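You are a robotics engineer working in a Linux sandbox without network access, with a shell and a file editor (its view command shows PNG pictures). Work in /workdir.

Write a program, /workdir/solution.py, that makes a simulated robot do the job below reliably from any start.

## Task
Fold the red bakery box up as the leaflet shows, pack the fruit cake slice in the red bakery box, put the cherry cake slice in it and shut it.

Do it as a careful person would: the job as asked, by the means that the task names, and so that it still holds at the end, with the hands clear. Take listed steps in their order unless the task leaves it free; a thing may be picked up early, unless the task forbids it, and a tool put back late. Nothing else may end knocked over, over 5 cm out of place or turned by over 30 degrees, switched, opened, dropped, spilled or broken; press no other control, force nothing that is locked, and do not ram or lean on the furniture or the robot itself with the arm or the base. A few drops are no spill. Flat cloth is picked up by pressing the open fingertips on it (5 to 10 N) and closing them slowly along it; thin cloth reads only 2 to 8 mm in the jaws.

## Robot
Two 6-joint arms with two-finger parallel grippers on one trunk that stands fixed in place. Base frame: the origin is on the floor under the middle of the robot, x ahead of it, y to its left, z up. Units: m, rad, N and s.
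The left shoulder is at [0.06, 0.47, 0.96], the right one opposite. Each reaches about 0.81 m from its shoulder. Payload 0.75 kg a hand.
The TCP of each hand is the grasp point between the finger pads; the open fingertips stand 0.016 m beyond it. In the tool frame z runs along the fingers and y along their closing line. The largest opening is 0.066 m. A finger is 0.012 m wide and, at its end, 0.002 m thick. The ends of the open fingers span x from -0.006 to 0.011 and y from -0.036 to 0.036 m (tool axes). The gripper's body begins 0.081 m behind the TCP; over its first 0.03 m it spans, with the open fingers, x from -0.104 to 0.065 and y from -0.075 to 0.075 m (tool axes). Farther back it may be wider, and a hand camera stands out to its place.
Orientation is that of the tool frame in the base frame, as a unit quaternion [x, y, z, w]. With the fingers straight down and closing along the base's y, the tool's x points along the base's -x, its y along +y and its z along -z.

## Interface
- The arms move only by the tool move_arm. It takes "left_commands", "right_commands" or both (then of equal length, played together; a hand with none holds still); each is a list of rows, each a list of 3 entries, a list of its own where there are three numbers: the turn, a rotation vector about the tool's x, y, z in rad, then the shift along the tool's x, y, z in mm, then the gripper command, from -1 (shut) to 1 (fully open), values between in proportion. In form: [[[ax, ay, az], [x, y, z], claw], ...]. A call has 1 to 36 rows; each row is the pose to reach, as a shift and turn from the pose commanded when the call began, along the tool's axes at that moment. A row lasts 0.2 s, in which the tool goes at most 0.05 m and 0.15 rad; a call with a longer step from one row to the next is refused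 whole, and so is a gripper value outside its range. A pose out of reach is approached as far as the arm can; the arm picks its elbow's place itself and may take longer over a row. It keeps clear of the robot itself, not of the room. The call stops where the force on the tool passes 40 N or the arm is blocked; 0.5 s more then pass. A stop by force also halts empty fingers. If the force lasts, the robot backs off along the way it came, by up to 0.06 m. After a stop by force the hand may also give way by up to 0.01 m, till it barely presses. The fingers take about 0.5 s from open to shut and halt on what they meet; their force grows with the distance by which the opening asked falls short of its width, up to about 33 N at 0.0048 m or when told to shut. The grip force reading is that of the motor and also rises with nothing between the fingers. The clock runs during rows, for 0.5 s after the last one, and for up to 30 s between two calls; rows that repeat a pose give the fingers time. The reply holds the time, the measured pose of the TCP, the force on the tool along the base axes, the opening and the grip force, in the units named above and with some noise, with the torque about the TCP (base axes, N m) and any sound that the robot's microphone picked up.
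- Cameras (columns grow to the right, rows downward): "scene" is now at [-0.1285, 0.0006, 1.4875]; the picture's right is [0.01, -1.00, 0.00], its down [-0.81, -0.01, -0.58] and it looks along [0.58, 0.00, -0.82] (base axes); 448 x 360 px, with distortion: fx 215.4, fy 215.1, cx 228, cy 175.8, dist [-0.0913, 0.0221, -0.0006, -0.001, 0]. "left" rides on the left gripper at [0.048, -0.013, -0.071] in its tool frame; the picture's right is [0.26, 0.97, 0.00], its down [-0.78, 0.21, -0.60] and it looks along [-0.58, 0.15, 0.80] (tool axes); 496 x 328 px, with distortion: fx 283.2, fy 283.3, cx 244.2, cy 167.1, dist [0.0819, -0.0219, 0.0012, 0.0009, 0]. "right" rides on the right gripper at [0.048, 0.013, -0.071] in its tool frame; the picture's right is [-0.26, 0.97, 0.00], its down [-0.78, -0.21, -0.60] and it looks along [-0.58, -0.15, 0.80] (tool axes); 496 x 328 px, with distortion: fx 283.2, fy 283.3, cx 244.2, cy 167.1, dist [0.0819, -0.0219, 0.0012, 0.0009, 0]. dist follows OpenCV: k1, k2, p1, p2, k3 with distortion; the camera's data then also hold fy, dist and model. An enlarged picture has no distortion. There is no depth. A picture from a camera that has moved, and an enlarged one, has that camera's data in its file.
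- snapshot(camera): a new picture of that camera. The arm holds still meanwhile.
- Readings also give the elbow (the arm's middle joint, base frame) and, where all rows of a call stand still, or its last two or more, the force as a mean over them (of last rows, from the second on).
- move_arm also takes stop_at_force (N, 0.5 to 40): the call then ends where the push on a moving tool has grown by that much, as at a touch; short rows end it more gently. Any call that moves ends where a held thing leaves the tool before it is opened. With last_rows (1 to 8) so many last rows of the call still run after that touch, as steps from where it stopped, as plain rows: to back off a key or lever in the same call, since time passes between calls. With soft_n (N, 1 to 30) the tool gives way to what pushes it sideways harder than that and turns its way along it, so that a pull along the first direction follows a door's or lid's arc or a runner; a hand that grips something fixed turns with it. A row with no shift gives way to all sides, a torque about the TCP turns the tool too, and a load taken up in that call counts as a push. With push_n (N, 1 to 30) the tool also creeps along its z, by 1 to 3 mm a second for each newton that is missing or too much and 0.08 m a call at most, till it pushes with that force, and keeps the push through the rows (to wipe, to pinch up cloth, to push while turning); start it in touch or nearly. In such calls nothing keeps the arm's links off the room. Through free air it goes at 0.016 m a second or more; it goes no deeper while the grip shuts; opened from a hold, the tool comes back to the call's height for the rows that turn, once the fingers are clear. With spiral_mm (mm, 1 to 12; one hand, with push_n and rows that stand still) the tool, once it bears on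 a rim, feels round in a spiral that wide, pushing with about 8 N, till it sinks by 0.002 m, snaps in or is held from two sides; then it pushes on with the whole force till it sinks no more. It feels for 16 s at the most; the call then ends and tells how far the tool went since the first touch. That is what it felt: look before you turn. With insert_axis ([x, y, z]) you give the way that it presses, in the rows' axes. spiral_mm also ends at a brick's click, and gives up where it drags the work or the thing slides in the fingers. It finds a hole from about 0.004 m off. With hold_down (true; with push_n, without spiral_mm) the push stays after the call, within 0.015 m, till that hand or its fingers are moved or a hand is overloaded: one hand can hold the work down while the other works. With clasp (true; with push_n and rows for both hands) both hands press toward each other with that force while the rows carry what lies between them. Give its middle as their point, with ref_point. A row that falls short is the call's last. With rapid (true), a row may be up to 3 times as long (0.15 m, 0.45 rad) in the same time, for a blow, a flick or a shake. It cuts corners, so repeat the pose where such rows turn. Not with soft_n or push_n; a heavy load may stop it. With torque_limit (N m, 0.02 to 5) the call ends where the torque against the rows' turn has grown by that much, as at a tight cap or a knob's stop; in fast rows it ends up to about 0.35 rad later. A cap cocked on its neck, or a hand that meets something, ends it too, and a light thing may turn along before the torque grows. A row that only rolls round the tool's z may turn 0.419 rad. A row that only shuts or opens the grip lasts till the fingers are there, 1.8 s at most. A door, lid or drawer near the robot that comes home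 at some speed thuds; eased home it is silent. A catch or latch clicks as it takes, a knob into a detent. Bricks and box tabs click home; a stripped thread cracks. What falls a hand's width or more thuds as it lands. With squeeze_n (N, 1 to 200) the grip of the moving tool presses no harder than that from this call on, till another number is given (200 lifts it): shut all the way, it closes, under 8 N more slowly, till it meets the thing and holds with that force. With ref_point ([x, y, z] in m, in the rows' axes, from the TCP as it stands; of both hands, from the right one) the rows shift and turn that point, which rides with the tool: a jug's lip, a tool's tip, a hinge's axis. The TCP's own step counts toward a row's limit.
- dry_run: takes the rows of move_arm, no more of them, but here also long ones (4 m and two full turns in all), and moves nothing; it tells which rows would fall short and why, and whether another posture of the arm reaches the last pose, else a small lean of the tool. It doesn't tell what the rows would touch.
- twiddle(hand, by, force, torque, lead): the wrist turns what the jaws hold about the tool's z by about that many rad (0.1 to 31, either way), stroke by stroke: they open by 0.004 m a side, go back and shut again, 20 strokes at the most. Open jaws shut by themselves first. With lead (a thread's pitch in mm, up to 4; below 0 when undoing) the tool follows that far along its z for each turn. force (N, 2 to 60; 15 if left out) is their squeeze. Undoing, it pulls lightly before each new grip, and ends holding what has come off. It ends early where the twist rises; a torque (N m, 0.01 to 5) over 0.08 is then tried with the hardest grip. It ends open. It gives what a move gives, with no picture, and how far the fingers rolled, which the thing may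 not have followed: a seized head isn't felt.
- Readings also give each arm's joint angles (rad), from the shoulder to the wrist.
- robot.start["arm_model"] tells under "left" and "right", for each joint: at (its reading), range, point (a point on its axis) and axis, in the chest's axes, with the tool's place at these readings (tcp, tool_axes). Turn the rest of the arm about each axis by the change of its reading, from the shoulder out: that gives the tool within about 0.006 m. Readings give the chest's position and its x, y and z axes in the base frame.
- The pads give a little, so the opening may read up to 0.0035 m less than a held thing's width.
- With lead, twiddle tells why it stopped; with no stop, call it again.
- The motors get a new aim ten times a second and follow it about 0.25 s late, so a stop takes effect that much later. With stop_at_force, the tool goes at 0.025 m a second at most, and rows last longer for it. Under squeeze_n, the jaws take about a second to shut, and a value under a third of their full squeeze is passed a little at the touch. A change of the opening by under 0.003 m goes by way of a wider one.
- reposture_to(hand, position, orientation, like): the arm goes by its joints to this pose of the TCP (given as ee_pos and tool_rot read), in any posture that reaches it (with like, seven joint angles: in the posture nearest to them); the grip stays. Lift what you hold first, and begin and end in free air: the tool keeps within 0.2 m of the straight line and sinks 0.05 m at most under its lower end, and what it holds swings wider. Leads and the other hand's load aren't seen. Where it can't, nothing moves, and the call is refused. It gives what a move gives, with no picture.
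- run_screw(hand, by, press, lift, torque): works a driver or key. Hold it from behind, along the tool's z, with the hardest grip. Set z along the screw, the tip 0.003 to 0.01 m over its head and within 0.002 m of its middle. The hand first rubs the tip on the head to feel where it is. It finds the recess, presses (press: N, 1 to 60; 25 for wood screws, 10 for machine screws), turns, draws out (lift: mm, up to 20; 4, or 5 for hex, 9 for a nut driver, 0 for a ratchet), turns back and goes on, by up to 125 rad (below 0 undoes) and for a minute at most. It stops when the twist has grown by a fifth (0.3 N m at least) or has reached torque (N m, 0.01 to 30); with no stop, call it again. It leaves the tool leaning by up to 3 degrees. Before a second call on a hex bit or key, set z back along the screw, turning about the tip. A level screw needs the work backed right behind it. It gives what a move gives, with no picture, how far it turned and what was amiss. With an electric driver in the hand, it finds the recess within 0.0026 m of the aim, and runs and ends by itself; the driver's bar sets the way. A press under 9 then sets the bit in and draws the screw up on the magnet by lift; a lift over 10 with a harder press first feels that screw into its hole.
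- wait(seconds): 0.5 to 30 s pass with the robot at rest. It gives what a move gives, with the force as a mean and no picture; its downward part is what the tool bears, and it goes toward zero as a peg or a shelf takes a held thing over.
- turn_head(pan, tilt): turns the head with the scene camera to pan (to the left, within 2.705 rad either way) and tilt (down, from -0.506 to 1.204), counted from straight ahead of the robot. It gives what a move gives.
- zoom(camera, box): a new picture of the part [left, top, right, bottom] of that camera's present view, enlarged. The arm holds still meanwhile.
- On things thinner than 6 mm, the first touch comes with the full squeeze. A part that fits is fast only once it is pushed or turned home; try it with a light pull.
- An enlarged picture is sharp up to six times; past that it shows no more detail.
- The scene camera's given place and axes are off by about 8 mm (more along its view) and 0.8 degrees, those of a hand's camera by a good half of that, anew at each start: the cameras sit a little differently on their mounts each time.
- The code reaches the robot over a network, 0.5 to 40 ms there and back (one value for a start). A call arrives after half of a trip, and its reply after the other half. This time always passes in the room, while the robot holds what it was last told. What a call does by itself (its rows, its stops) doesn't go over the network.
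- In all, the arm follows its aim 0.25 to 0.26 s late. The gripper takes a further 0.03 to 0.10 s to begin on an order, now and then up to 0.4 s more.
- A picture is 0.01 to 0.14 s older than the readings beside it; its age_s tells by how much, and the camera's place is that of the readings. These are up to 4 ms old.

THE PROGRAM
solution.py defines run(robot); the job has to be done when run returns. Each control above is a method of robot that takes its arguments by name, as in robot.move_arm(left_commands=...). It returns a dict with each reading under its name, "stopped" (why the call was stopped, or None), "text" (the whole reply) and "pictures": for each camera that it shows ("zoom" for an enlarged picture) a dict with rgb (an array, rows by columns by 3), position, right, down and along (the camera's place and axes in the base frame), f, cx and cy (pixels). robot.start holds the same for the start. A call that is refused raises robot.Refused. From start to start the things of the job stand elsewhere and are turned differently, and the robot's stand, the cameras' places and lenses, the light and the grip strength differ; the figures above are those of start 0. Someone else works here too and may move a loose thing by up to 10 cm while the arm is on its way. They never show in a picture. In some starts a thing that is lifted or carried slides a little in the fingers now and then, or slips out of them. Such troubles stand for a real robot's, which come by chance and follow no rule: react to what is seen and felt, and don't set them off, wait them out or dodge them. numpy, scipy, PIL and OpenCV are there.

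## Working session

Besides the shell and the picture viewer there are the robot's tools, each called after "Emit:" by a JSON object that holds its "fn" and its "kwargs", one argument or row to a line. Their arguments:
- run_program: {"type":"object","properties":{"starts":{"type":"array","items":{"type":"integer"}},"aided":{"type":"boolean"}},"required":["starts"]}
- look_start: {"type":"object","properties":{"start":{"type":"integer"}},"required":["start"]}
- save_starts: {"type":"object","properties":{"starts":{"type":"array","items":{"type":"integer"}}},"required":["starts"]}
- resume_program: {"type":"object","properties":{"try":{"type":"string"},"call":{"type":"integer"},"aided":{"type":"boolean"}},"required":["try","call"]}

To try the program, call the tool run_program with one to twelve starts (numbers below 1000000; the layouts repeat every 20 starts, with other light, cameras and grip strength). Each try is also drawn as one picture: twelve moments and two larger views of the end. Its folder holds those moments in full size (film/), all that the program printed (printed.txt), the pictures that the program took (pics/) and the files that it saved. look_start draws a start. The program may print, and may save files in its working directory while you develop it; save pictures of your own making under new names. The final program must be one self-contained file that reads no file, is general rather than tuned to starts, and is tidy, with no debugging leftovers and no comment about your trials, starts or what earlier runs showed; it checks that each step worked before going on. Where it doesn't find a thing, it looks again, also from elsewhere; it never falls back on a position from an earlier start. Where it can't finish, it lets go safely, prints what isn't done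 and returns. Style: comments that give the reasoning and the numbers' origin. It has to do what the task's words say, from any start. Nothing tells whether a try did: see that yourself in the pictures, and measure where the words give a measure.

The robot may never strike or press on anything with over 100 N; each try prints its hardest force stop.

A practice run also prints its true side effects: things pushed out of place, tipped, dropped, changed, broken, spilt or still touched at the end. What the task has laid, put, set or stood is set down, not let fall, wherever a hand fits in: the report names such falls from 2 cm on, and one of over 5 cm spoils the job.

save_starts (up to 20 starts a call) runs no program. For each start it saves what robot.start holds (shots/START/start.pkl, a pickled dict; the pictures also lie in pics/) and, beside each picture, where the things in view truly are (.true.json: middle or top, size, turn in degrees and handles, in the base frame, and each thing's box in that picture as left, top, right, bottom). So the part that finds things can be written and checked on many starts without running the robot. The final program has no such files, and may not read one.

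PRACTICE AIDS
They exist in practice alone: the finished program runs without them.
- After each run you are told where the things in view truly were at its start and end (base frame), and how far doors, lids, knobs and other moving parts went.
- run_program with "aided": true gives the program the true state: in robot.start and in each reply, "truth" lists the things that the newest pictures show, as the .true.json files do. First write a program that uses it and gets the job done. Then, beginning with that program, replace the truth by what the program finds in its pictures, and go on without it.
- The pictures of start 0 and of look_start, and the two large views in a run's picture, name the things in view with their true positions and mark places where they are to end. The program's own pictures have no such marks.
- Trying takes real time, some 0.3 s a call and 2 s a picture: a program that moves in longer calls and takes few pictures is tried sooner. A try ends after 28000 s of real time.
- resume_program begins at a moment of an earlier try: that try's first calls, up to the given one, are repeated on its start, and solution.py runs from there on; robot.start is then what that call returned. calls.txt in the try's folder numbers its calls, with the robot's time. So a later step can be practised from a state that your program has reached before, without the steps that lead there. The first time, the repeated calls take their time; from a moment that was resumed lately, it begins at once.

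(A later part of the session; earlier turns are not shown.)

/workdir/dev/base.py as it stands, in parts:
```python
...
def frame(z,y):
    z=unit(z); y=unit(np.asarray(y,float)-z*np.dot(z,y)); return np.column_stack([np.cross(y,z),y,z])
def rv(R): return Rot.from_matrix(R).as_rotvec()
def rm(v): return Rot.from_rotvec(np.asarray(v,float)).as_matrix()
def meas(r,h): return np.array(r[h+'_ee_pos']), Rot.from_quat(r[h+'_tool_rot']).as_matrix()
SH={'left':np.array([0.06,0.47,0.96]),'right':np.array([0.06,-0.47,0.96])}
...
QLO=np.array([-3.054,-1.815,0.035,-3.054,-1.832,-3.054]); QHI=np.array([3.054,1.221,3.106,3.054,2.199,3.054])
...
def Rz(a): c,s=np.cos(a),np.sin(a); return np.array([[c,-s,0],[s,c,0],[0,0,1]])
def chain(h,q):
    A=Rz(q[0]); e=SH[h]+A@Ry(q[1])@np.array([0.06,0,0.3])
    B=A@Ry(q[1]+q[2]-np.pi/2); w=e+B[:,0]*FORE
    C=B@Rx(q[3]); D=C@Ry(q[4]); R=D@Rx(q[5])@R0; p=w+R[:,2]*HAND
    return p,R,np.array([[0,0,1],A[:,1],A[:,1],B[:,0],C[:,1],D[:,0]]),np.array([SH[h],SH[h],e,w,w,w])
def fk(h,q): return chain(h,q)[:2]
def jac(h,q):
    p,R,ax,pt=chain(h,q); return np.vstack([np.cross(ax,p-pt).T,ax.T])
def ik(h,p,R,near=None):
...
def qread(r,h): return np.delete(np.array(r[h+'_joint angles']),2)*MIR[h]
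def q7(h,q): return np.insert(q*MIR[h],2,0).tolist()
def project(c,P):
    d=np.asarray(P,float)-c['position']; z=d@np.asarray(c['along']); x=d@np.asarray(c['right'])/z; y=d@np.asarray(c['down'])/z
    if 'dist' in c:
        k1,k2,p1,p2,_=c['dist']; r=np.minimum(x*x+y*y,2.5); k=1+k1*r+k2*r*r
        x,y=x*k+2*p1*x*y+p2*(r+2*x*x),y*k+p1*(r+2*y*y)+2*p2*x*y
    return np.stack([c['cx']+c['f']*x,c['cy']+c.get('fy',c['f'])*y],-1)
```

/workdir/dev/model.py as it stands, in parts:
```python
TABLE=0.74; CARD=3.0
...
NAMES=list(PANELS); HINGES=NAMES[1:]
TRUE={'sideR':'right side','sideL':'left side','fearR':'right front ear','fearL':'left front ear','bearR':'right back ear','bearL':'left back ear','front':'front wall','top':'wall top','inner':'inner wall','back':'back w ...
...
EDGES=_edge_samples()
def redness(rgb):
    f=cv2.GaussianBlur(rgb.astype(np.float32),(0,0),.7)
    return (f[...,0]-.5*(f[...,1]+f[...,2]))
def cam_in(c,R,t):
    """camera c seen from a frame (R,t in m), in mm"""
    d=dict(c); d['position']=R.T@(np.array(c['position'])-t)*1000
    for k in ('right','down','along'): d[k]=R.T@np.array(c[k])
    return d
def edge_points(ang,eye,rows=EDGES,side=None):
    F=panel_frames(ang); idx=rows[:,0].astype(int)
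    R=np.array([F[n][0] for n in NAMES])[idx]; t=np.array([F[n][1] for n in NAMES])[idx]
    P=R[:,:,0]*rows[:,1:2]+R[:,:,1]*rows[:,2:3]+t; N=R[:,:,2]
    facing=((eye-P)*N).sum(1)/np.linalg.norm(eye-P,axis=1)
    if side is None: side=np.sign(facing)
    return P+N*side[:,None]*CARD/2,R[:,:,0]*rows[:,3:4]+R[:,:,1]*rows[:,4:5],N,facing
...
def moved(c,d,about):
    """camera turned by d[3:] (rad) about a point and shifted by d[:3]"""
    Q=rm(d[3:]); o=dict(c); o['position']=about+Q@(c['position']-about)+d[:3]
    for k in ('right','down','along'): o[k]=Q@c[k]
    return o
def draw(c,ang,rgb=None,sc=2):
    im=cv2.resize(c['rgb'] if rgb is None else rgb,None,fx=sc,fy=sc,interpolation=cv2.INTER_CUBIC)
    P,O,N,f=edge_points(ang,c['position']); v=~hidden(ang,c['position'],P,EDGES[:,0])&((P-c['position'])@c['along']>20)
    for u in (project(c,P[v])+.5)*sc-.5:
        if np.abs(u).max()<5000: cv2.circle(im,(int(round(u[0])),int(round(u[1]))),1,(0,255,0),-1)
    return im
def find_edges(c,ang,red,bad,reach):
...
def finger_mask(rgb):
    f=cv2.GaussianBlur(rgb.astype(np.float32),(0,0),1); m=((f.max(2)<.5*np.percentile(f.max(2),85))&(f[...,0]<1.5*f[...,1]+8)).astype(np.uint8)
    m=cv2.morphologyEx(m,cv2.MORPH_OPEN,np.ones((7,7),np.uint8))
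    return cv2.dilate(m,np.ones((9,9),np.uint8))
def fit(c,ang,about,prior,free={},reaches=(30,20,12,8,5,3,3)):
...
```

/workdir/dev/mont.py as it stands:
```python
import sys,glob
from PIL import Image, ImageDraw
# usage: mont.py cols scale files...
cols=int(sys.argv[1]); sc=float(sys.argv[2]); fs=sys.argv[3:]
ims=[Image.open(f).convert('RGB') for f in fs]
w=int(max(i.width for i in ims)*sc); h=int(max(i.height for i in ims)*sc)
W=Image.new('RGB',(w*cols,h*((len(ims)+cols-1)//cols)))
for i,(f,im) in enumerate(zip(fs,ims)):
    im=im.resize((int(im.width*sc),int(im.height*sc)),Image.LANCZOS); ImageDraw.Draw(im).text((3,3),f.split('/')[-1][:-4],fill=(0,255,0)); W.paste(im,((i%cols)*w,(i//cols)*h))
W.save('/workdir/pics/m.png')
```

```bash
cd /workdir; cat >> dev/base.py <<'E'
def grav(h,q):
    p,R,ax,pt=chain(h,q); e,w=pt[2],pt[3]
    ms=[(0.8,(SH[h]+e)/2,2),(0.6,(e+w)/2,3),(1.1,w+R[:,2]*.06-R[:,0]*.02,6)]
    return np.array([sum(-m*9.81*np.cross(ax[j],c-pt[j])[2] for m,c,n in ms if j<n) for j in range(6)])
E
cat >> dev/model.py <<'E'
TIPX=3.3; TIPZ=16.
def finger_edges(w):
    P=[];D=[];O=[]
    for s in (1,-1):
        y=w/2
        for u in np.linspace(2,30,12):
            P.append([8.25+.2*u,s*(y+1.8+.42*u),15.9-u]); D.append([.2,s*.42,-1]); O.append([1,0,.3])
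            P.append([-1.65-.35*u,s*(y-.1+.1*u),15.9-u]); D.append([-.35,s*.1,-1]); O.append([0,-s,0])
        for x in np.linspace(.3,6.3,6): P.append([x,s*(y-.1),15.9]); D.append([1,0,0]); O.append([0,-s,0])
    return np.array(P),np.array(D),np.array(O)
def fit_mount(c,w):
    """c: hand camera in the tool frame (mm); w: opening in mm"""
    P,D,O=finger_edges(w); g=cv2.GaussianBlur(c['rgb'].astype(np.float32).max(2),(0,0),.7); g=np.log(g+15); x=np.zeros(6); sig=np.array([4,4,4,.005,.005,.005]); eps=[.05]*3+[2e-4]*3
    pr=lambda x,P:project(moved(c,x,c['position']),P)
    for reach in (40,25,15,8,4,3,3):
        u=pr(x,P); t=pr(x,P+D*.3)-u; n=np.c_[t[:,1],-t[:,0]]; n/=np.linalg.norm(n,axis=1)[:,None]; n*=np.sign((n*(pr(x,P+O*.3)-u)).sum(1))[:,None]
        s=np.arange(-reach,reach+.01,.5); q=(u[:,None]+n[:,None]*s[None,:,None]).astype(np.float32)
        prof=cv2.remap(g,q[...,0],q[...,1],cv2.INTER_LINEAR,borderMode=cv2.BORDER_REPLICATE); gr=prof[:,2:]-prof[:,:-2]; k=gr.argmax(1); s=s[1:-1]
        lin=np.exp(prof); wt=np.maximum(lin[:,2:]-lin[:,:-2],0)**2*(np.abs(np.arange(len(s))-k[:,None])<=4); r=-(wt*s).sum(1)/(wt.sum(1)+1e-9)
        ok=(gr.max(1)>.1)&(u[:,0]>5)&(u[:,0]<g.shape[1]-6)&(u[:,1]<g.shape[0]-6)
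        J=np.column_stack([((pr(x+np.eye(6)[j]*eps[j],P)-u)*n).sum(1)/eps[j] for j in range(6)]); d=np.zeros(6)
        for k in range(8):
            e=r+J@d; sc=max(.6,reach/2*.75**k); wgt=ok/(1+(e/sc)**2)**2/sc**2
            d=-np.linalg.solve(J.T@(J*wgt[:,None])+np.diag(sig**-2.),J.T@(wgt*r)+x/sig**2)
        x=x+d
    return moved(c,x,c['position']),x,float((ok&(np.abs(r+J@d)<1)).mean())
def cam_out(c,R,t):
    d=dict(c); d['position']=R@c['position']/1000+t
    for k in ('right','down','along'): d[k]=R@c[k]
    return d
def cam_R(c): return np.column_stack([c['right'],c['down'],c['along']])
E
cat > /tmp/t.py <<'E'
exec(open('/workdir/dev/base.py').read()); exec(open('/workdir/dev/model.py').read())
np.set_printoptions(precision=1)
log,pics,press,views=pickle.load(open('runs/007_start4/log.pkl','rb'))
Rb=Rz(np.radians(-5.1)); tb=np.array([.422,-.005,.74])
views+=[v for v in pickle.load(open('runs/006_start4/log.pkl','rb')) if v[0]=='left']
D=[]
for h,r,c,t in views:
    p,R=meas(r,h); m,x,ok=fit_mount(cam_in(c,R,p),r[h+'_grip_width']*1000)
    cb=cam_in(cam_out(m,R,p),Rb,tb); ab=Rb.T@(p-tb)*1000; xm=x
    cc,a,x,info=fit(cb,{},ab,np.array([10,10,10,.06,.06,.06]))
    if info is None or info['inl']<80 or info['inl']<.85*info['n']: continue
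    D.append((qread(r,h),np.r_[Rb@x[:3],Rb@x[3:]*100]))
    print(xm[:3],round(ok,2),D[-1][0],D[-1][1],np.linalg.solve(jac(h,D[-1][0]),D[-1][1]/([1000]*3+[100]*3))*100)
def feats(q,mode):
    J=jac('left',q)*np.array([1000]*3+[100]*3)[:,None]; p,R=fk('left',q); Z=np.zeros((3,3)); I=np.eye(3)
    F=[J/100]
    if 't' in mode: F.append(np.block([[R,Z],[Z,R]]))
    if 'g' in mode: F.append((J*grav('left',q))[:,1:5]/300)
    if 's' in mode: F.append((J*np.tanh(grav('left',q)*30))[:,3:]/100)
    if 'q' in mode: F.append((J*q)/100)
    if 'b' in mode: F.append(np.block([[I],[Z]]))
    if 'r' in mode: F.append(np.block([[Z],[I]]))
    return np.hstack(F)
for mode in ['','t','g','s','q','b','br','sb','gb','qb','sbr','sgqbrt']:
    A=np.vstack([feats(q,mode) for q,e in D]); y=np.concatenate([e for q,e in D]); x=np.linalg.solve(A.T@A+np.eye(A.shape[1])*.01,A.T@y)
    print(mode,x,'res',(A@x-y).reshape(-1,6).std(0))
E
python3 /tmp/t.py
```

```text
[-1.9 -1.7 -1.5] 0.98 [-1.1  0.5  1.5  0.3  0.8 -0.1] [ 8.7  7.3 -4.8  9.2 -2.9 -4.2] [ 0.2  3.  -4.   5.2  7.2  4.1]
[-2.1 -1.7 -1.3] 1.0 [-0.5  0.3  2.  -0.2  0.7  0.1] [-0.7  2.3 -2.6  6.3  1.7 -8.6] [-1.6  2.4 -4.   8.1  6.4  0.2]
[-2.3 -1.4 -1.5] 1.0 [-0.4  0.4  1.8 -0.2  0.7  1.2] [ 0.4  1.6 -3.6  5.6  3.8 -7.8] [-0.5  3.2 -5.6  5.4  8.6  2.6]
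[-2.5 -1.3 -1.5] 1.0 [-0.4  0.8  1.2 -0.1  1.4  0.9] [ 1.2  6.1  1.4  5.3  1.4 -6.6] [-1.   2.3 -4.8  5.8  6.3  2.7]
[-2.2 -1.6 -1.4] 0.97 [-1.1  0.9  0.9  0.1  1.2 -0.2] [ 8.7  9.4 -3.7  8.6 -1.5 -4.5] [ 0.3  4.5 -7.6  5.1  9.5  4.4]
[-2.3 -1.4 -1.6] 0.98 [-0.7  0.2  2.2  0.1  0.4  0.5] [ 2.8  5.1 -3.4  7.6  2.1 -6.7] [ 0.4  2.3 -4.1  4.   7.9  4.8]
[-2.5 -2.1 -1.5] 0.98 [-1.1  0.5  1.9  0.8  0.9  0.1] [13.   5.2  4.3  8.9 -3.4 -4. ] [ 0.8  2.3 -2.8  5.   5.8  5.4]
[-2.  -1.1 -1.6] 1.0 [-0.8  0.4  2.   0.4  0.5 -1.7] [ 6.   5.8 -2.7  9.9 -0.7 -6.1] [-0.6  2.8 -4.2  6.5  7.9  3.1]
[-2.4 -1.9 -1.6] 1.0 [-0.8  0.4  1.9  0.3  1.1 -0.2] [ 8.3  7.   5.4  8.4  1.  -5.4] [-0.2  2.6 -4.6  5.5  8.1  3.9]
[-2.3 -1.6 -1.4] 0.97 [-0.7  0.7  1.4  0.   1.   1.1] [ 4.3  8.9 -1.   8.   1.2 -6.4] [ 0.   2.9 -5.3  5.4  8.5  4. ]
[-2.5 -1.4 -1.4] 0.98 [-0.4  0.6  1.5 -0.1  1.2  1.1] [ 2.8  3.1 -0.4  5.9  2.7 -8. ] [-1.4  4.  -7.1  6.   8.5  2.6]
[-1.9 -0.9 -1.2] 1.0 [-0.7  0.7  1.3 -0.6  0.8 -1. ] [-1.1  2.9 -8.2  7.7 -1.1 -8. ] [-0.9  3.7 -7.  10.5  8.3 -2.1]
[-2.8 -1.7 -1.5] 1.0 [-0.7  0.2  2.3  1.1  0.4  0.8] [11.6  5.6  1.7  9.8 -2.  -3.9] [ 0.5  2.4 -4.1 -1.3  6.5 11.2]
[-2.  -1.2 -1.5] 1.0 [-1.   1.   0.7 -0.1  1.5 -1.6] [ 7.8  8.9 -1.9  8.1 -1.2 -5.5] [ -0.2   6.3 -11.4   6.3  11.4   3.6]
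[-2.5 -1.6 -1.3] 1.0 [-0.6  0.4  1.4 -0.   1.6 -0. ] [ 2.2  4.6  3.6  7.2  0.6 -5.1] [-1.7  2.7 -4.8  6.   7.   1.9]
[-2.8 -1.6 -1.3] 1.0 [-0.5  0.4  1.7 -0.   1.1  1. ] [ 4.4  6.5  2.   7.   4.3 -6. ] [-0.1  4.1 -7.3  4.7 10.4  3.5]
[-2.  -1.3 -1.4] 1.0 [-0.8  0.4  1.7  0.   1.1 -1.1] [ 5.2  5.6  0.9  8.5  1.2 -6.4] [-0.8  3.8 -6.4  6.2  9.3  2.7]
[-2.4 -1.4 -1.3] 0.98 [-0.9  0.4  1.5 -0.   1.4  0. ] [ 6.2  8.3 -1.8  7.6 -0.1 -4.7] [-0.1  3.2 -4.2  5.5  6.6  3.2]
[-2.3 -1.6 -1.1] 1.0 [-0.9  0.4  1.8 -0.   0.6  0.1] [ 2.5  4.3 -3.6  8.4 -0.1 -6.5] [-0.6  2.7 -4.8  6.8  8.4  1.6]
[-2.3 -1.8 -0.9] 1.0 [-0.8  0.4  2.1 -1.3  0.1  1.9] [ -4.   -6.   -5.6   2.    0.8 -10.3] [ 0.7  2.2 -2.5 17.4  5.8 -7.8]
[-2.1 -1.5 -1. ] 1.0 [-0.9  0.4  2.1 -0.9  0.   0.4] [-4.5  0.4 -9.4  3.9  1.2 -9.8] [   1.4    2.2   -1.3 -206.5    5.6  216.7]
 [ 0.3  2.1 -3.1  4.3  5.4  4.7] res [1.3 3.1 2.  0.6 0.8 0.4]
t [ 0.4  3.2 -3.7  3.8  5.7  2.5  0.   0.1 -3.5 -1.   0.3  2.5] res [1.6 2.9 1.8 0.7 1.2 0.5]
g [  0.3   1.5   0.6   4.3   5.6   4.6   0.4  -3.5 -12.6   6.3] res [1.2 2.5 1.8 0.8 0.7 0.5]
s [ 0.3  2.1 -3.   4.3  5.1  4.7 -0.6  0.4  0.1] res [1.2 2.9 2.  0.7 0.7 0.5]
q [-1.3  1.6 -7.5  4.7  5.2  4.2 -1.8  1.9  2.2  0.   1.  -0.2] res [1.4 2.1 1.8 0.7 0.8 0.5]
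b [-1.3  0.7  0.9  4.8  4.5  2.8 12.5 -2.9  4.3] res [1.2 1.6 1.8 0.6 0.7 0.4]
br [-1.1  1.3  0.5  3.7  4.8  2.6 12.7 -2.7  6.2  0.9 -1.8 -0.9] res [1.2 1.4 1.7 0.5 0.7 0.4]
sb [-1.3  0.7  1.   4.9  4.5  2.8  0.2  0.1 -0.3 12.8 -3.1  4.3] res [1.2 1.6 1.8 0.6 0.7 0.4]
gb [-1.3  0.5  2.2  4.8  4.8  2.9  0.2 -1.6  1.1  1.3 11.8 -2.4  3.9] res [1.3 1.5 1.6 0.6 0.7 0.4]
qb [-2.3  2.4 -4.2  4.9  4.4  2.7 -1.2  0.7  1.5 -0.2  0.8 -0.1  8.5  1.1  6.6] res [1.2 1.5 1.5 0.6 0.7 0.3]
sbr [-1.1  1.3  0.7  3.8  4.8  2.6  0.2  0.1 -0.3 13.4 -3.1  6.6  0.8 -1.9 -0.8] res [1.2 1.4 1.7 0.5 0.7 0.4]
sgqbrt [-2.   3.4 -0.6  3.8  4.9  1.2  1.7 -0.3 -4.4  0.2 -0.6  1.2 -0.3 -1.1 -4.4 -5.   0.1  0.4 -0.1 -1.3  0.4  0.1  0.   0.5 -0.1  9.9 -0.9  2.7  1.5 -1.4 -1.1] res [1.  1.1 1.3 0.4 0.7 0.4]
```

```bash
cd /workdir; cat > dev/core.py <<'E'
HANDS=('left','right')
I_BOX=slice(0,3); I_ANG=slice(3,17); I_SCENE=slice(17,23); I_ARM={'left':slice(23,45),'right':slice(45,67)}
ARM_SD=np.r_[.015,.02,.025,.045,.045,.045, 9,9,7, .008,.008,.008, .002,.004,.02,.02, 1.5,1.5,1.5,.009,.009,.009]
class World:
    def __init__(s,x,y,yaw):
        s.x=np.zeros(67); s.x[:3]=x,y,yaw
        s.P=np.diag(np.r_[10,10,.05,np.full(14,.3),[7,7,7,.011,.011,.011],ARM_SD,ARM_SD]**2); s.mount={}
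    def box(s,x=None):
        x=s.x if x is None else x
        return Rz(x[2]),np.array([x[0]/1000,x[1]/1000,TABLE])
    def ang(s,x=None): return dict(zip(HINGES,(s.x if x is None else x)[I_ANG]))
    def expect(s,name,a=None,sd=5.):
        i=3+HINGES.index(name); s.P[i,:]=0; s.P[:,i]=0; s.P[i,i]=sd**2
        if a is not None: s.x[i]=a
    def shake(s,mm,rad=None):
        s.P[I_BOX,I_BOX]+=np.diag([mm,mm,mm/120 if rad is None else rad])**2
    def travelled(s,h,dq):
        i=np.arange(I_ARM[h].stop-6,I_ARM[h].stop); rho=np.exp(-dq/1.5)
        s.x[i]*=rho; s.P[i,:]*=rho; s.P[:,i]*=rho; s.P[i,i]+=(1-rho**2)*ARM_SD[-6:]**2
    def true(s,h,q,x=None):
        a=(s.x if x is None else x)[I_ARM[h]]; g=grav(h,q); g[1:3]-=[5,3]
        p,R=fk(h,q+a[:6]+np.r_[0,a[12:16]*g[1:5],0])
        return p+(a[6:9]+a[16:19])/1000,rm(a[9:12]+a[19:22])@R
    def joints(s,h,p,R,near):
        q=ik(h,p,R,near)
        if q is None: q=near
        for k in range(8):
            tp,tR=s.true(h,q); e=np.r_[p-tp,rv(R@tR.T)*.2]
            if np.abs(e).max()<1e-4: return q
            J=jac(h,q)*np.array([1,1,1,.2,.2,.2])[:,None]; q=q+np.clip(np.linalg.solve(J.T@J+1e-6*np.eye(6),J.T@e),-.3,.3)
        return q if np.abs(e).max()<2e-3 else None
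    def camera(s,name,c,q,x=None):
        x=s.x if x is None else x
        if name=='scene':
            d=x[I_SCENE]; c={**c,**{k:np.array(c[k]) for k in ('position','right','down','along')}}
            c=moved(c,np.r_[d[:3]/1000,d[3:]],c['position'])
        else:
            p,R=s.true(name,q,x); c={**c,**cam_out(s.mount[name],R,p)}
        return cam_in(c,*s.box(x))
    def fit(s,name,c,q=None,reaches=(12,8,5,3,3),commit=True):
        red=redness(c['rgb']); bad=finger_mask(c['rgb']); c0=s.camera(name,c,q); R0_=cam_R(c0)
        def par(x):
            k=s.camera(name,c,q,x); return np.r_[k['position']-c0['position'],rv(cam_R(k)@R0_.T)*100,x[I_ANG]]
        sd=np.sqrt(np.diag(s.P)); H=np.zeros((20,67)); H[6:,I_ANG]=np.eye(14); p0=par(s.x)
        for j in np.r_[np.arange(67)[I_BOX],np.arange(67)[I_SCENE if name=='scene' else I_ARM[name]]]:
            x=s.x.copy(); x[j]+=sd[j]*.01; H[:,j]=(par(x)-p0)/(sd[j]*.01)
        S=H@s.P@H.T+1e-6*np.eye(20); L=np.linalg.cholesky(S); K=s.P@H.T@np.linalg.inv(L).T; z=np.zeros(20)
        for reach in reaches:
            x=s.x+K@z; cc=s.camera(name,c,q,x); a=s.ang(x); i,uv,n,side=find_edges(cc,a,red,bad,reach)
            if len(i)<8: return None
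            def res(d):
                k=moved(cc,np.r_[d[:3],d[3:6]/100],cc['position']); b={m:a[m]+d[6+j] for j,m in enumerate(HINGES)}
                return ((project(k,edge_points(b,k['position'],EDGES[i],side)[0])-uv)*n).sum(1)
            r=res(np.zeros(20)); J=np.column_stack([(res(e*.02)-r)/.02 for e in np.eye(20)])@L; d=np.zeros(20)
            for k in range(8):
                e=r+J@d; sc=max(.8,reach/2*.8**k); w=1/(1+(e/sc)**2)**2/(2*sc)**2
                A=J.T@(J*w[:,None])+np.eye(20); d=-np.linalg.solve(A,J.T@(w*r)+z)
            z=z+d
        good=np.abs(r+J@d)<1.5; x=s.x+K@z
        info=dict(n=len(i),inl=int(good.sum()),z=float(np.linalg.norm(z)),seen={m:int((good&(EDGES[i,0]==j)).sum()) for j,m in enumerate(NAMES)},x=x,P=s.P-K@(np.eye(20)-np.linalg.inv(A))@K.T)
        if commit: s.x,s.P=info['x'],info['P']
        return info

def friction(h,q):
    g=grav(h,q)
    return np.array([0,2+3*g[1],4,14*g[3],6*g[4],0])/1000,np.array([2.5,8+1.65*abs(g[1]),8,2.5,3.5,2.5])/1000
class Stuck(Exception): pass
class Rig:
    def __init__(s,robot,world):
        s.robot=robot; s.w=world; s.r=robot.start; s.cmd={}; s.q={}; s.dir={h:np.zeros(6) for h in HANDS}; s.claw={h:1. for h in HANDS}; s.sounds=[]; s.calls=0
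        for h in HANDS: s.q[h]=s.read(h); s.cmd[h]=fk(h,s.q[h]-friction(h,s.q[h])[0])
    def read(s,h):
        q=qread(s.r,h); p,R=meas(s.r,h); fp,fR=fk(h,q); J=jac(h,q); W=np.diag([1/.0002]*3+[1/.002]*3)**2
        return q+np.linalg.solve(J.T@W@J+np.eye(6)/.001**2,J.T@W@np.r_[p-fp,rv(R@fR.T)])
    def took(s,r):
        s.r=r; s.calls+=1
        for h in HANDS:
            q=s.read(h); s.w.travelled(h,np.linalg.norm(q-s.q[h])); s.q[h]=q
        for l in r['text'].split('\n'):
            if any(k in l for k in ('sound','click','thud','heard')): s.sounds.append(l); log('SOUND',l)
            if 'out of reach' in l or l.startswith('stopped'): log('!!',l)
    def pose(s,h):
        """true fingertip pose in the box frame (mm)"""
        p,R=s.w.true(h,s.q[h]); Rb,tb=s.w.box()
        return Rb.T@(p+R@TIP/1000-tb)*1000,Rb.T@R
    def solve(s,h,p,R,near=None):
        Rb,tb=s.w.box(); R=Rb@R; q=s.w.joints(h,tb+(Rb@p-R@TIP)/1000,R,s.q[h] if near is None else near)
        if q is None or (q<QLO+.02).any() or (q>QHI-.02).any() or q[2]<.3: raise Stuck(f'{h} hand cannot reach {p} {q}')
        return q
    def jump(s,h,q):
        p,R=fk(h,q-friction(h,q)[0]); q0=s.q[h]
        r=s.robot.reposture_to(hand=h,position=p.tolist(),orientation=Rot.from_matrix(R).as_quat().tolist(),like=q7(h,q))
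        s.cmd[h]=(p,R); s.dir[h]=np.zeros(6); s.took(r)
    def play(s,paths):
        """paths: hand -> list of (joints, claw)"""
        n=max(map(len,paths.values())); C={}
        for h,path in paths.items():
            path=path+[path[-1]]*(n-len(path)); C[h]=[]; last=s.q[h]
            for q,claw in path:
                s.dir[h]=np.clip(s.dir[h]+(q-last)/.002,-1,1); last=q; sag,fr=friction(h,q)
                C[h].append((*fk(h,q-sag+fr*s.dir[h]),claw))
        seq={h:[] for h in C}; prev={h:(*s.cmd[h],s.claw[h]) for h in C}
        for i in range(n):
            k=int(max(max(np.linalg.norm(C[h][i][0]-prev[h][0])/.048,np.linalg.norm(rv(C[h][i][1]@prev[h][1].T))/.145) for h in C))+1
            for h in C:
                (p0,Ra,_),(p1,Rb,g)=prev[h],C[h][i]; prev[h]=C[h][i]
                seq[h]+=[(p0+(p1-p0)*(j+1)/k,rm(rv(Rb@Ra.T)*(j+1)/k)@Ra,g) for j in range(k)]
        for i in range(0,len(seq[h]),36):
            kw={}
            for h in seq:
                p0,Ra=s.cmd[h]; part=seq[h][i:i+36]
                kw[h+'_commands']=[[rv(Ra.T@R).tolist(),(Ra.T@(p-p0)*1000).tolist(),float(g)] for p,R,g in part]
                s.cmd[h]=part[-1][:2]; s.claw[h]=part[-1][2]
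            s.took(s.robot.move_arm(**kw))
            if s.r['stopped']:
                for h in seq: s.cmd[h]=meas(s.r,h)
                return False
        return True
    def path(s,h,points,step=12.,turn=.1):
        """points: (p,R,claw) in the box frame; straight lines between them"""
        p0,Ra=s.pose(h); q=s.q[h]; g0=s.claw[h]; out=[]
        for p,R,g in points:
            p=np.asarray(p,float); R=Ra if R is None else R; g=g0 if g is None else g; w=rv(R@Ra.T)
            k=int(max(np.linalg.norm(p-p0)/step,np.linalg.norm(w)/turn))+1
            for t in (np.arange(k)+1)/k:
                q=s.solve(h,p0+(p-p0)*t,rm(w*t)@Ra,q); out.append((q,g0+(g-g0)*t))
            p0,Ra,g0=p,R,g
        return out
    def go(s,h,*points,step=12.,turn=.1):
        return s.play({h:s.path(h,[(tuple(p)+(None,None))[:3] for p in points],step,turn)})
    def grip(s,h,claw):
        s.took(s.robot.move_arm(**{h+'_commands':[[[0,0,0],[0,0,0],claw]]})); s.claw[h]=claw
    def calibrate(s,h,c,r):
        p,R=meas(r,h); m,x,ok=fit_mount(cam_in(c,R,p),r[h+'_grip_width']*1000)
        s.w.mount[h]={k:m[k] for k in ('position','right','down','along')}; return ok
    def look(s,name,tag='',**kw):
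        if name=='scene':
            c=s.robot.start['pictures']['scene'] if not hasattr(s,'scene') else s.scene
            u,v=project(s.w.camera('scene',c,None),kw.pop('at',[0,50,20])); k=kw.pop('half',60)
            u=np.clip(u,k,447-k); v=np.clip(v,k*.8,359-k*.8)
            r=s.robot.zoom(camera='scene',box=[int(u-k),int(v-k*.8),int(u+k),int(v+k*.8)]); c=r['pictures']['zoom']
        else: r=s.robot.snapshot(camera=name); c=r['pictures'][name]
        q=s.q.get(name); DBG['views'].append((tag,name,c,q,s.w.x.copy(),s.w.P.copy(),r.get('truth')))
        info=s.w.fit(name,c,q,**kw); debug_view(s,name,c,q,info,tag,r)
        return info
TIP=np.array([TIPX,0,TIPZ])
def aim(az,tilt,roll=0.):
    """tool pointing down, leaning by tilt towards azimuth az; roll 0: fingers close across the lean, camera underneath"""
    a=np.radians(az); t=np.radians(tilt); d=np.array([np.cos(a),np.sin(a),0])
    return frame(d*np.sin(t)+[0,0,-np.cos(t)],[-d[1],d[0],0])@Rz(np.radians(roll))
E
cat > dev/debug.py <<'E'
DBG={'views':[],'n':0,'f':open('log.txt','w')}
np.set_printoptions(precision=1)
def log(*a): print(*a,file=DBG['f'],flush=True)
def true_angles(r):
    d={t['name']:t for t in r.get('truth') or []}
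    return {n:d['red bakery box '+v]['now'] for n,v in TRUE.items() if 'red bakery box '+v in d},d.get('red bakery box')
def tr(s,tag='',h=None):
    a,b=true_angles(s.r)
    log(f'#{s.calls}',tag,'TRUE',' '.join(f'{k}={v:.0f}' for k,v in a.items() if abs(v)>.7),(b['centre'],b['yaw'],b['tilt']) if b else '',(s.pose(h)[0],s.r[h+'_ft_force'],round(s.r[h+'_grip_width']*1000,1)) if h else '')
def debug_view(s,name,c,q,info,tag,r):
    DBG['n']+=1; s.calls+=1; a,b=true_angles(r); e=s.w.ang()
    if 'truth' in r: s.r['truth']=r['truth']
    log(f"#{s.calls} v{DBG['n']}",name,tag,(info['inl'],info['n'],round(info['z'],1)) if info else None,'box',s.w.x[:2],round(np.degrees(s.w.x[2]),1),' '.join(f"{k}={v:.0f}"+(f"/{a[k]:.0f}" if k in a else '') for k,v in e.items() if abs(v)>1.5 or abs(a.get(k,0))>1.5),(b['centre'],b['yaw'],b['tilt']) if b else '')
    cv2.imwrite(f"v{DBG['n']:03d}_{name}.jpg",draw(s.w.camera(name,c,q),e)[...,::-1])
def save_state(s,name='state'):
    pickle.dump(DBG['views'],open('views.pkl','wb'))
E
cat > dev/build.sh <<'E'
cd /workdir; cat dev/base.py dev/model.py dev/core.py dev/debug.py "$@" > solution.py
E
cat > dev/setup.py <<'E'
def setup(robot):
    b=[t for t in robot.start['truth'] if t['name']=='red bakery box'][0]
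    w=World(b['centre'][0]*1000,b['centre'][1]*1000,np.radians(b['yaw'])); w.P[:3,:3]=np.diag([1,1,.005])**2
    s=Rig(robot,w)
    for h in HANDS: log(h,s.calibrate(h,robot.start['pictures'][h],robot.start))
    return s
E
cat > dev/e1.py <<'E'
def run(robot):
    s=setup(robot)
    try:
        s.jump('left',s.solve('left',np.array([-90,130,130.]),aim(-50,0)))
        s.look('left',reaches=(35,25,15,8,5,3,3))
        s.jump('right',s.solve('right',np.array([-20,-120,110.]),aim(55,10)))
        s.look('right',reaches=(35,25,15,8,5,3,3))
        s.look('scene',reaches=(20,12,8,5,3,3))
        R=aim(80,35)
        s.go('right',([10,-10,40],R),step=25); s.look('right')
        s.go('right',([10,-10,10],R,-1)); tr(s,'','right')
        s.go('right',([10,-10,0],R,-1),step=3); tr(s,'hold','right')
        L=aim(-20,40,0)
        s.go('left',([-150,30,100],L),step=25)
        s.go('left',([-138,0,25],L),step=25); s.look('left')
        s.go('left',([-136,0,8],L,-1)); s.go('left',([-136,0,2],L,-1),step=3); tr(s,'down','left')
        s.look('scene')
        for p in ([-130,0,2],[-126,0,2],[-124,0,5],[-122,0,9],[-115,0,14],[-100,0,25]):
            s.go('left',(p,),step=2); tr(s,str(p),'left')
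        s.w.expect('sideL',40,15); s.w.shake(4); s.look('scene')
    finally: save_state(s)
E
sh dev/build.sh dev/setup.py dev/e1.py
```

```text
(no output)
```

Emit:
{"fn": "run_program", "kwargs": {
  "starts": [4],
  "aided": true
}}

```text
start 4: the program ran to its end; ended at 56 s after 22 calls; force stops 0; side effects: sb box is still touched; picture: runs/008_start4/film.png
truly, at the start (base frame, m): red bakery box middle [0.422, -0.005, 0.741], turned -5.0 degrees; fruit cake slice middle [0.386, -0.314, 0.76], turned -114.0 degrees; red bakery box inside top [0.422, -0.003, 0.743], turned -5.0 degrees; cherry cake slice middle [0.466, -0.356, 0.76], turned -121.0 degrees; serving board middle [0.426, -0.335, 0.745], turned -117.0 degrees; red bakery box left back ear middle [0.329, 0.103, 0.741], turned to 0.0 degrees (shut 90.0, open 0.0); red bakery box left side middle [0.32, 0.004, 0.741], turned to -0.0 degrees (shut 90.0, open 0.0); red bakery box inner wall middle [0.408, -0.161, 0.741], turned to 0.0 degrees (shut 90.0, open 0.0); red bakery box back wall middle [0.431, 0.094, 0.741], turned to -0.0 degrees (shut 90.0, open 0.0); red bakery box wall top middle [0.411, -0.133, 0.741], turned to -0.0 degrees (shut 90.0, open 0.0); red bakery box left lid wing middle [0.349, 0.2, 0.741], turned to 0.0 degrees (shut 90.0, open 0.0); red bakery box left front ear middle [0.312, -0.096, 0.741], turned to -0.0 degrees (shut 90.0, open 0.0); red bakery box front wall middle [0.413, -0.104, 0.741], turned to -0.0 degrees (shut 90.0, open 0.0); red bakery box lid middle [0.439, 0.189, 0.741], turned to 0.0 degrees (shut 90.0, open 0.0); red bakery box right front ear middle [0.515, -0.114, 0.741], turned to -0.0 degrees (shut 90.0, open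 0.0); red bakery box right back ear middle [0.533, 0.085, 0.741], turned to 0.0 degrees (shut 90.0, open 0.0)
truly, at the end (base frame, m): red bakery box middle [0.423, -0.003, 0.741], turned -5.0 degrees; fruit cake slice middle [0.386, -0.314, 0.76], turned -114.0 degrees; red bakery box inside top [0.423, -0.002, 0.743], turned -5.0 degrees; cherry cake slice middle [0.466, -0.356, 0.76], turned -121.0 degrees; red bakery box front wall middle [0.414, -0.103, 0.741], turned to 0.0 degrees (shut 90.0, open 0.0); red bakery box right side middle [0.525, -0.012, 0.741], turned to 0.0 degrees (shut 90.0, open 0.0); red bakery box left side middle [0.321, 0.006, 0.741], turned to 0.0 degrees (shut 90.0, open 0.0); red bakery box back wall middle [0.432, 0.096, 0.741], turned to 0.0 degrees (shut 90.0, open 0.0); red bakery box wall top middle [0.412, -0.132, 0.742], turned to -0.0 degrees (shut 90.0, open 0.0); red bakery box left back ear middle [0.33, 0.104, 0.741], turned to 0.0 degrees (shut 90.0, open 0.0); red bakery box right front ear middle [0.516, -0.112, 0.742], turned to 0.0 degrees (shut 90.0, open 0.0); red bakery box left front ear middle [0.313, -0.094, 0.742], turned to -0.0 degrees (shut 90.0, open 0.0); red bakery box right back ear middle [0.533, 0.087, 0.741], turned to 0.0 degrees (shut 90.0, open 0.0); red bakery box inner wall middle [0.409, -0.16, 0.742], turned to -0.0 degrees (shut 90.0, open 0.0); red bakery box left lid wing middle [0.349, 0.201, 0.742], turned to -0.0 degrees (shut 90.0, open 0.0); red bakery box lid middle [0.44, 0.19, 0.742], turned to -0.0 degrees (shut 90.0, open 0.0)
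truly, parts that move: red bakery box left back ear turns from 90 (shut) to 0 (open) degrees: 0 at the start, 0 to 0 on the way, 0 at the end; red bakery box left side turns from 90 (shut) to 0 (open) degrees: -0 at the start, -0 to -0 on the way, 0 at the end; red bakery box inner wall turns from 90 (shut) to 0 (open) degrees: 0 at the start, 0 to 0 on the way, -0 at the end; red bakery box back wall turns from 90 (shut) to 0 (open) degrees: -0 at the start, -0 to -0 on the way, 0 at the end; red bakery box wall top turns from 90 (shut) to 0 (open) degrees: -0 at the start, -0 to -0 on the way, -0 at the end; red bakery box left lid wing turns from 90 (shut) to 0 (open) degrees: 0 at the start, 0 to 0 on the way, -0 at the end; red bakery box left front ear turns from 90 (shut) to 0 (open) degrees: -0 at the start, -0 to -0 on the way, -0 at the end; red bakery box front wall turns from 90 (shut) to 0 (open) degrees: -0 at the start, -0 to -0 on the way, 0 at the end
```

```bash
cd /workdir; cat runs/008_start4/log.txt; python3 dev/mont.py 3 0.6 runs/008_start4/v*.jpg
```

```text
left 1.0
right 0.9666666666666667
#2 v1 left  (235, 251, 1.9) box [421.9  -5. ] -5.0  ([0.422, -0.005, 0.741], -5.0, 0)
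#4 v2 right  (202, 203, 1.0) box [422.   -4.9] -5.0  ([0.422, -0.005, 0.741], -5.0, 0)
#5 v3 scene  (366, 367, 0.9) box [422.  -5.] -4.9  ([0.422, -0.005, 0.741], -5.0, 0)
#7 v4 right  (138, 140, 0.7) box [422.   -4.9] -4.9  ([0.422, -0.005, 0.741], -5.0, 0)
#8  TRUE  ([0.422, -0.005, 0.741], -5.0, 0) (array([ 11.7, -10.3,   9.7]), [-8.9, -7.8, 5.5], 0.0)
#9 hold TRUE  ([0.422, -0.005, 0.741], -5.0, 0) (array([13.1, -9. ,  7.6]), [-6.2, -6.8, 12.5], 0.0)
!! left hand out of reach, approached as far as the arm can: row 3 (row 3: the arm would meet the robot's body; short by 0.012 m and 0.0 rad)
#12 v5 left  (155, 157, 1.3) box [422.   -4.9] -4.9  ([0.423, -0.004, 0.741], -5.0, 0)
!! left hand out of reach, approached as far as the arm can: row 4 (row 4: the arm would meet the robot's body; short by 0.007 m and 0.0 rad)
!! left hand out of reach, approached as far as the arm can: row 20 (row 20: the arm would meet the robot's body; short by 0.005 m and 0.0 rad)
#14 down TRUE  ([0.423, -0.004, 0.741], -5.0, 0) (array([-142.3,   20.9,   55.9]), [-2.9, 11.7, 6.2], 0.0)
#15 v6 scene  (267, 270, 1.7) box [422.  -5.] -5.0  ([0.423, -0.004, 0.741], -5.0, 0)
#16 [-130, 0, 2] TRUE  ([0.423, -0.004, 0.741], -5.0, 0) (array([-137.2,   19.9,   55. ]), [-4.4, 12.8, 5.4], 0.0)
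#17 [-126, 0, 2] TRUE  ([0.423, -0.004, 0.741], -5.0, 0) (array([-133.6,   20.4,   56.2]), [-3.9, 11.9, 5.8], 0.0)
#18 [-124, 0, 5] TRUE  ([0.423, -0.004, 0.741], -5.0, 0) (array([-131. ,   20.2,   58.9]), [-5.4, 11.8, 6.0], 0.0)
#19 [-122, 0, 9] TRUE  ([0.423, -0.004, 0.741], -5.0, 0) (array([-128.1,   19.7,   62.8]), [-3.4, 12.5, 5.7], 0.0)
#20 [-115, 0, 14] TRUE  ([0.423, -0.003, 0.741], -5.0, 0) (array([-122.1,   20.3,   68.2]), [-4.9, 13.8, 5.3], 0.0)
#21 [-100, 0, 25] TRUE  ([0.423, -0.003, 0.741], -5.0, 0) (array([-107.5,   19.8,   79.2]), [-4.9, 12.6, 4.2], 0.0)
#22 v7 scene  (215, 220, 0.6) box [422.5  -3.5] -4.9 sideL=34/0 ([0.423, -0.003, 0.741], -5.0, 0)
```

View /workdir/pics/m.png

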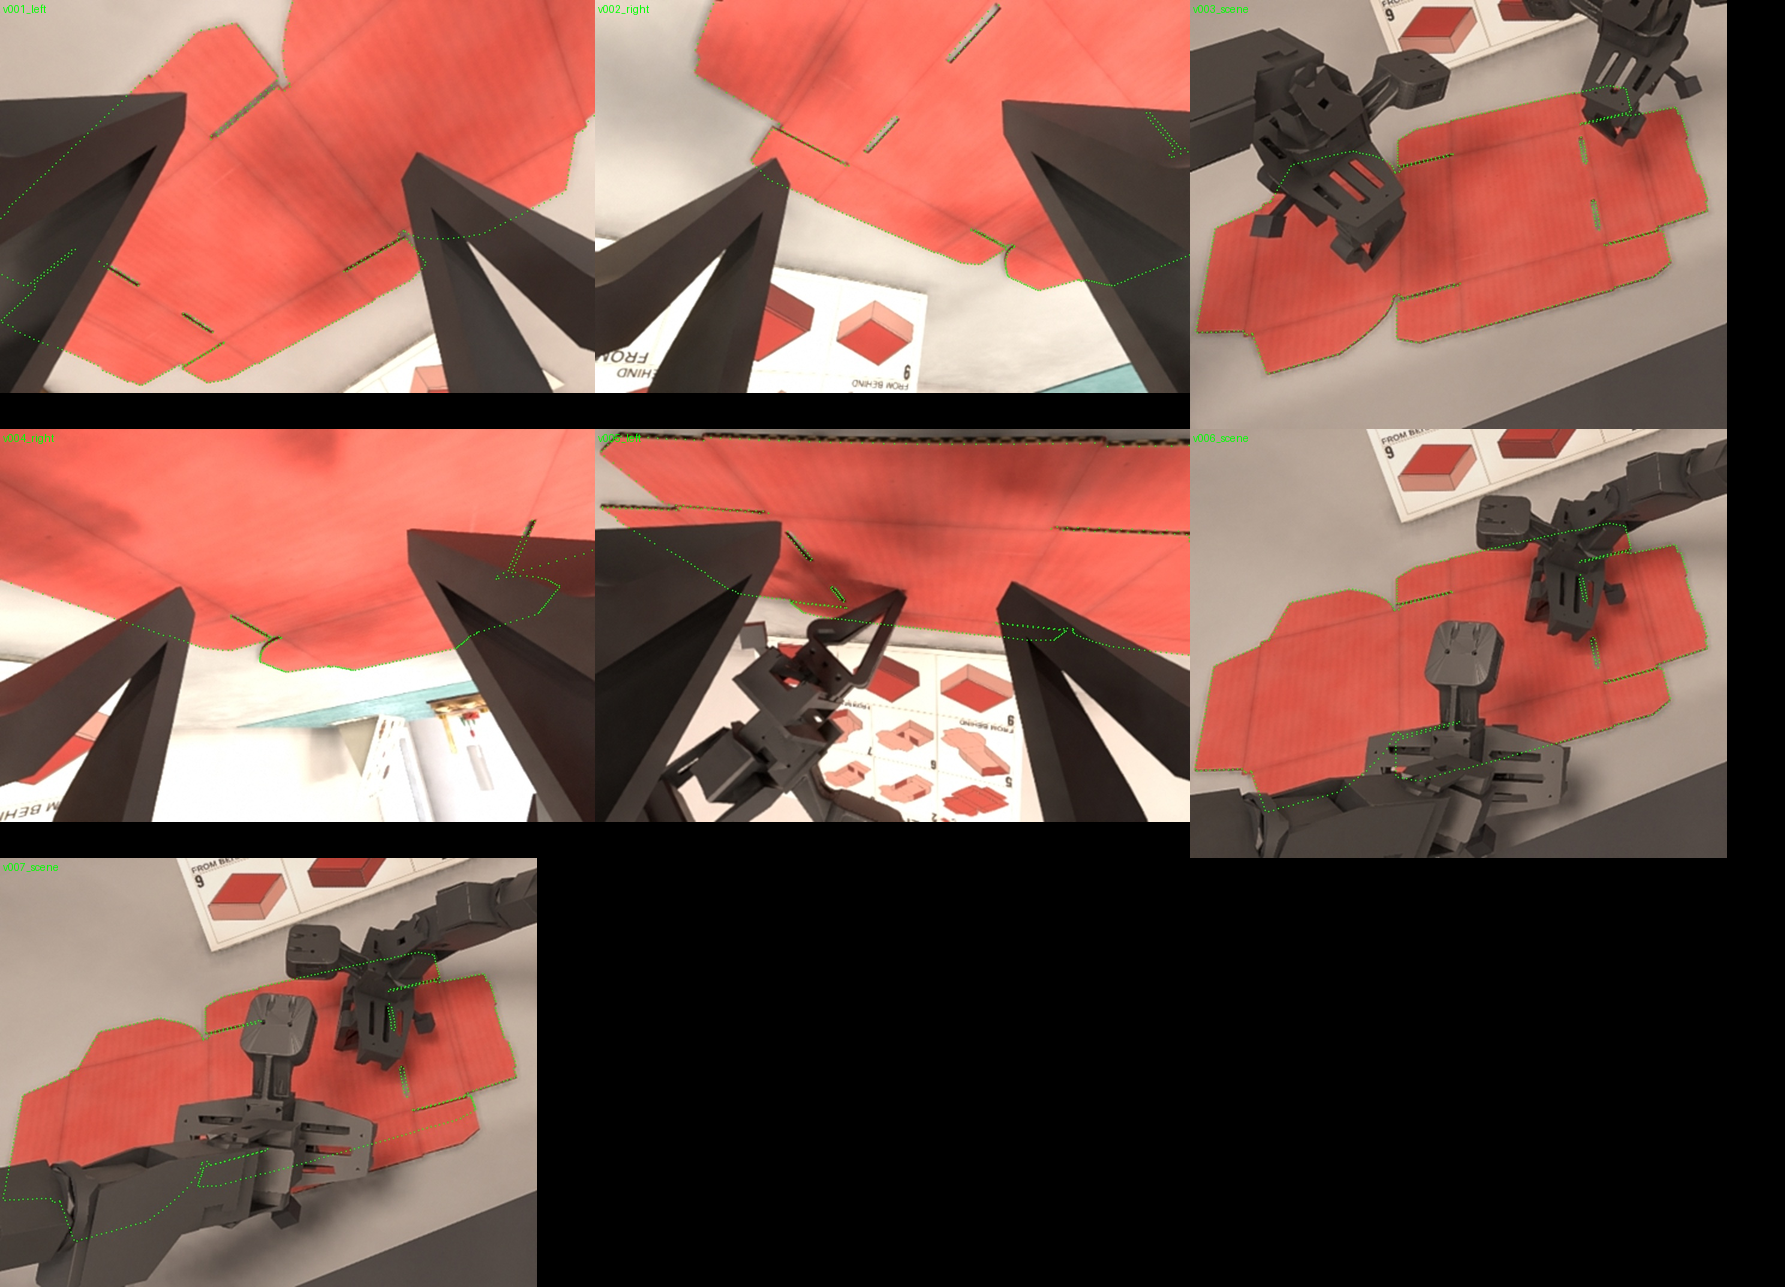

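```bash
cd /workdir; cat > /tmp/t.py <<'E'
exec(open('/workdir/dev/base.py').read()); exec(open('/workdir/dev/model.py').read())
X,Y=np.meshgrid(np.arange(1.0,0.0,-.003),np.arange(.65,-.55,-.003),indexing='ij')
ims=[]
for i in range(20):
    s=pickle.load(open(f'shots/{i}/start.pkl','rb')); c=s['pictures']['scene']
    uv=project(c,np.stack([X,Y,X*0+.74],-1)).astype(np.float32); o=cv2.remap(c['rgb'],uv[...,0],uv[...,1],cv2.INTER_LINEAR)
    o=np.clip(o*(200/np.percentile(o,95)),0,255).astype(np.uint8)
    px=lambda x,y:(int((.65-y)/.003),int((1-x)/.003))
    for x in np.arange(0,1,.1):
        for y in np.arange(-.5,.65,.1): cv2.circle(o,px(x,y),1,(0,255,0) if abs(y)>.01 and abs(x-.4)>.01 else (0,0,255),-1)
    for h in SH: cv2.circle(o,px(*SH[h][:2]),200,(0,255,255),1)
    cv2.putText(o,str(i),(5,20),0,.6,(255,255,255),2); ims.append(o)
    if i<6:
        # front edge of the trunk, taken at z=0.833
        xs=np.arange(.05,.35,.001); uv=project(c,np.c_[xs,xs*0+.15,xs*0+.833]).astype(np.float32); p=cv2.remap(c['rgb'],uv[None,:,0],uv[None,:,1],cv2.INTER_LINEAR)[0].astype(float).sum(1); print(i,xs[np.argmax(np.abs(p[3:]-p[:-3]))+1],c['position'])
cv2.imwrite('pics/m.png',np.vstack([np.hstack(ims[i:i+5]) for i in range(0,20,5)])[...,::-1])
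E
python3 /tmp/t.py
```

```text
0 0.1770000000000001 [-0.1285  0.0006  1.4875]
1 0.1850000000000001 [-0.1407  0.0242  1.4792]
2 0.1800000000000001 [-0.119  -0.0005  1.5004]
3 0.1820000000000001 [-0.1339  0.0076  1.4821]
4 0.1810000000000001 [-0.1213 -0.0343  1.5081]
5 0.1820000000000001 [-0.1328  0.0017  1.4828]
```

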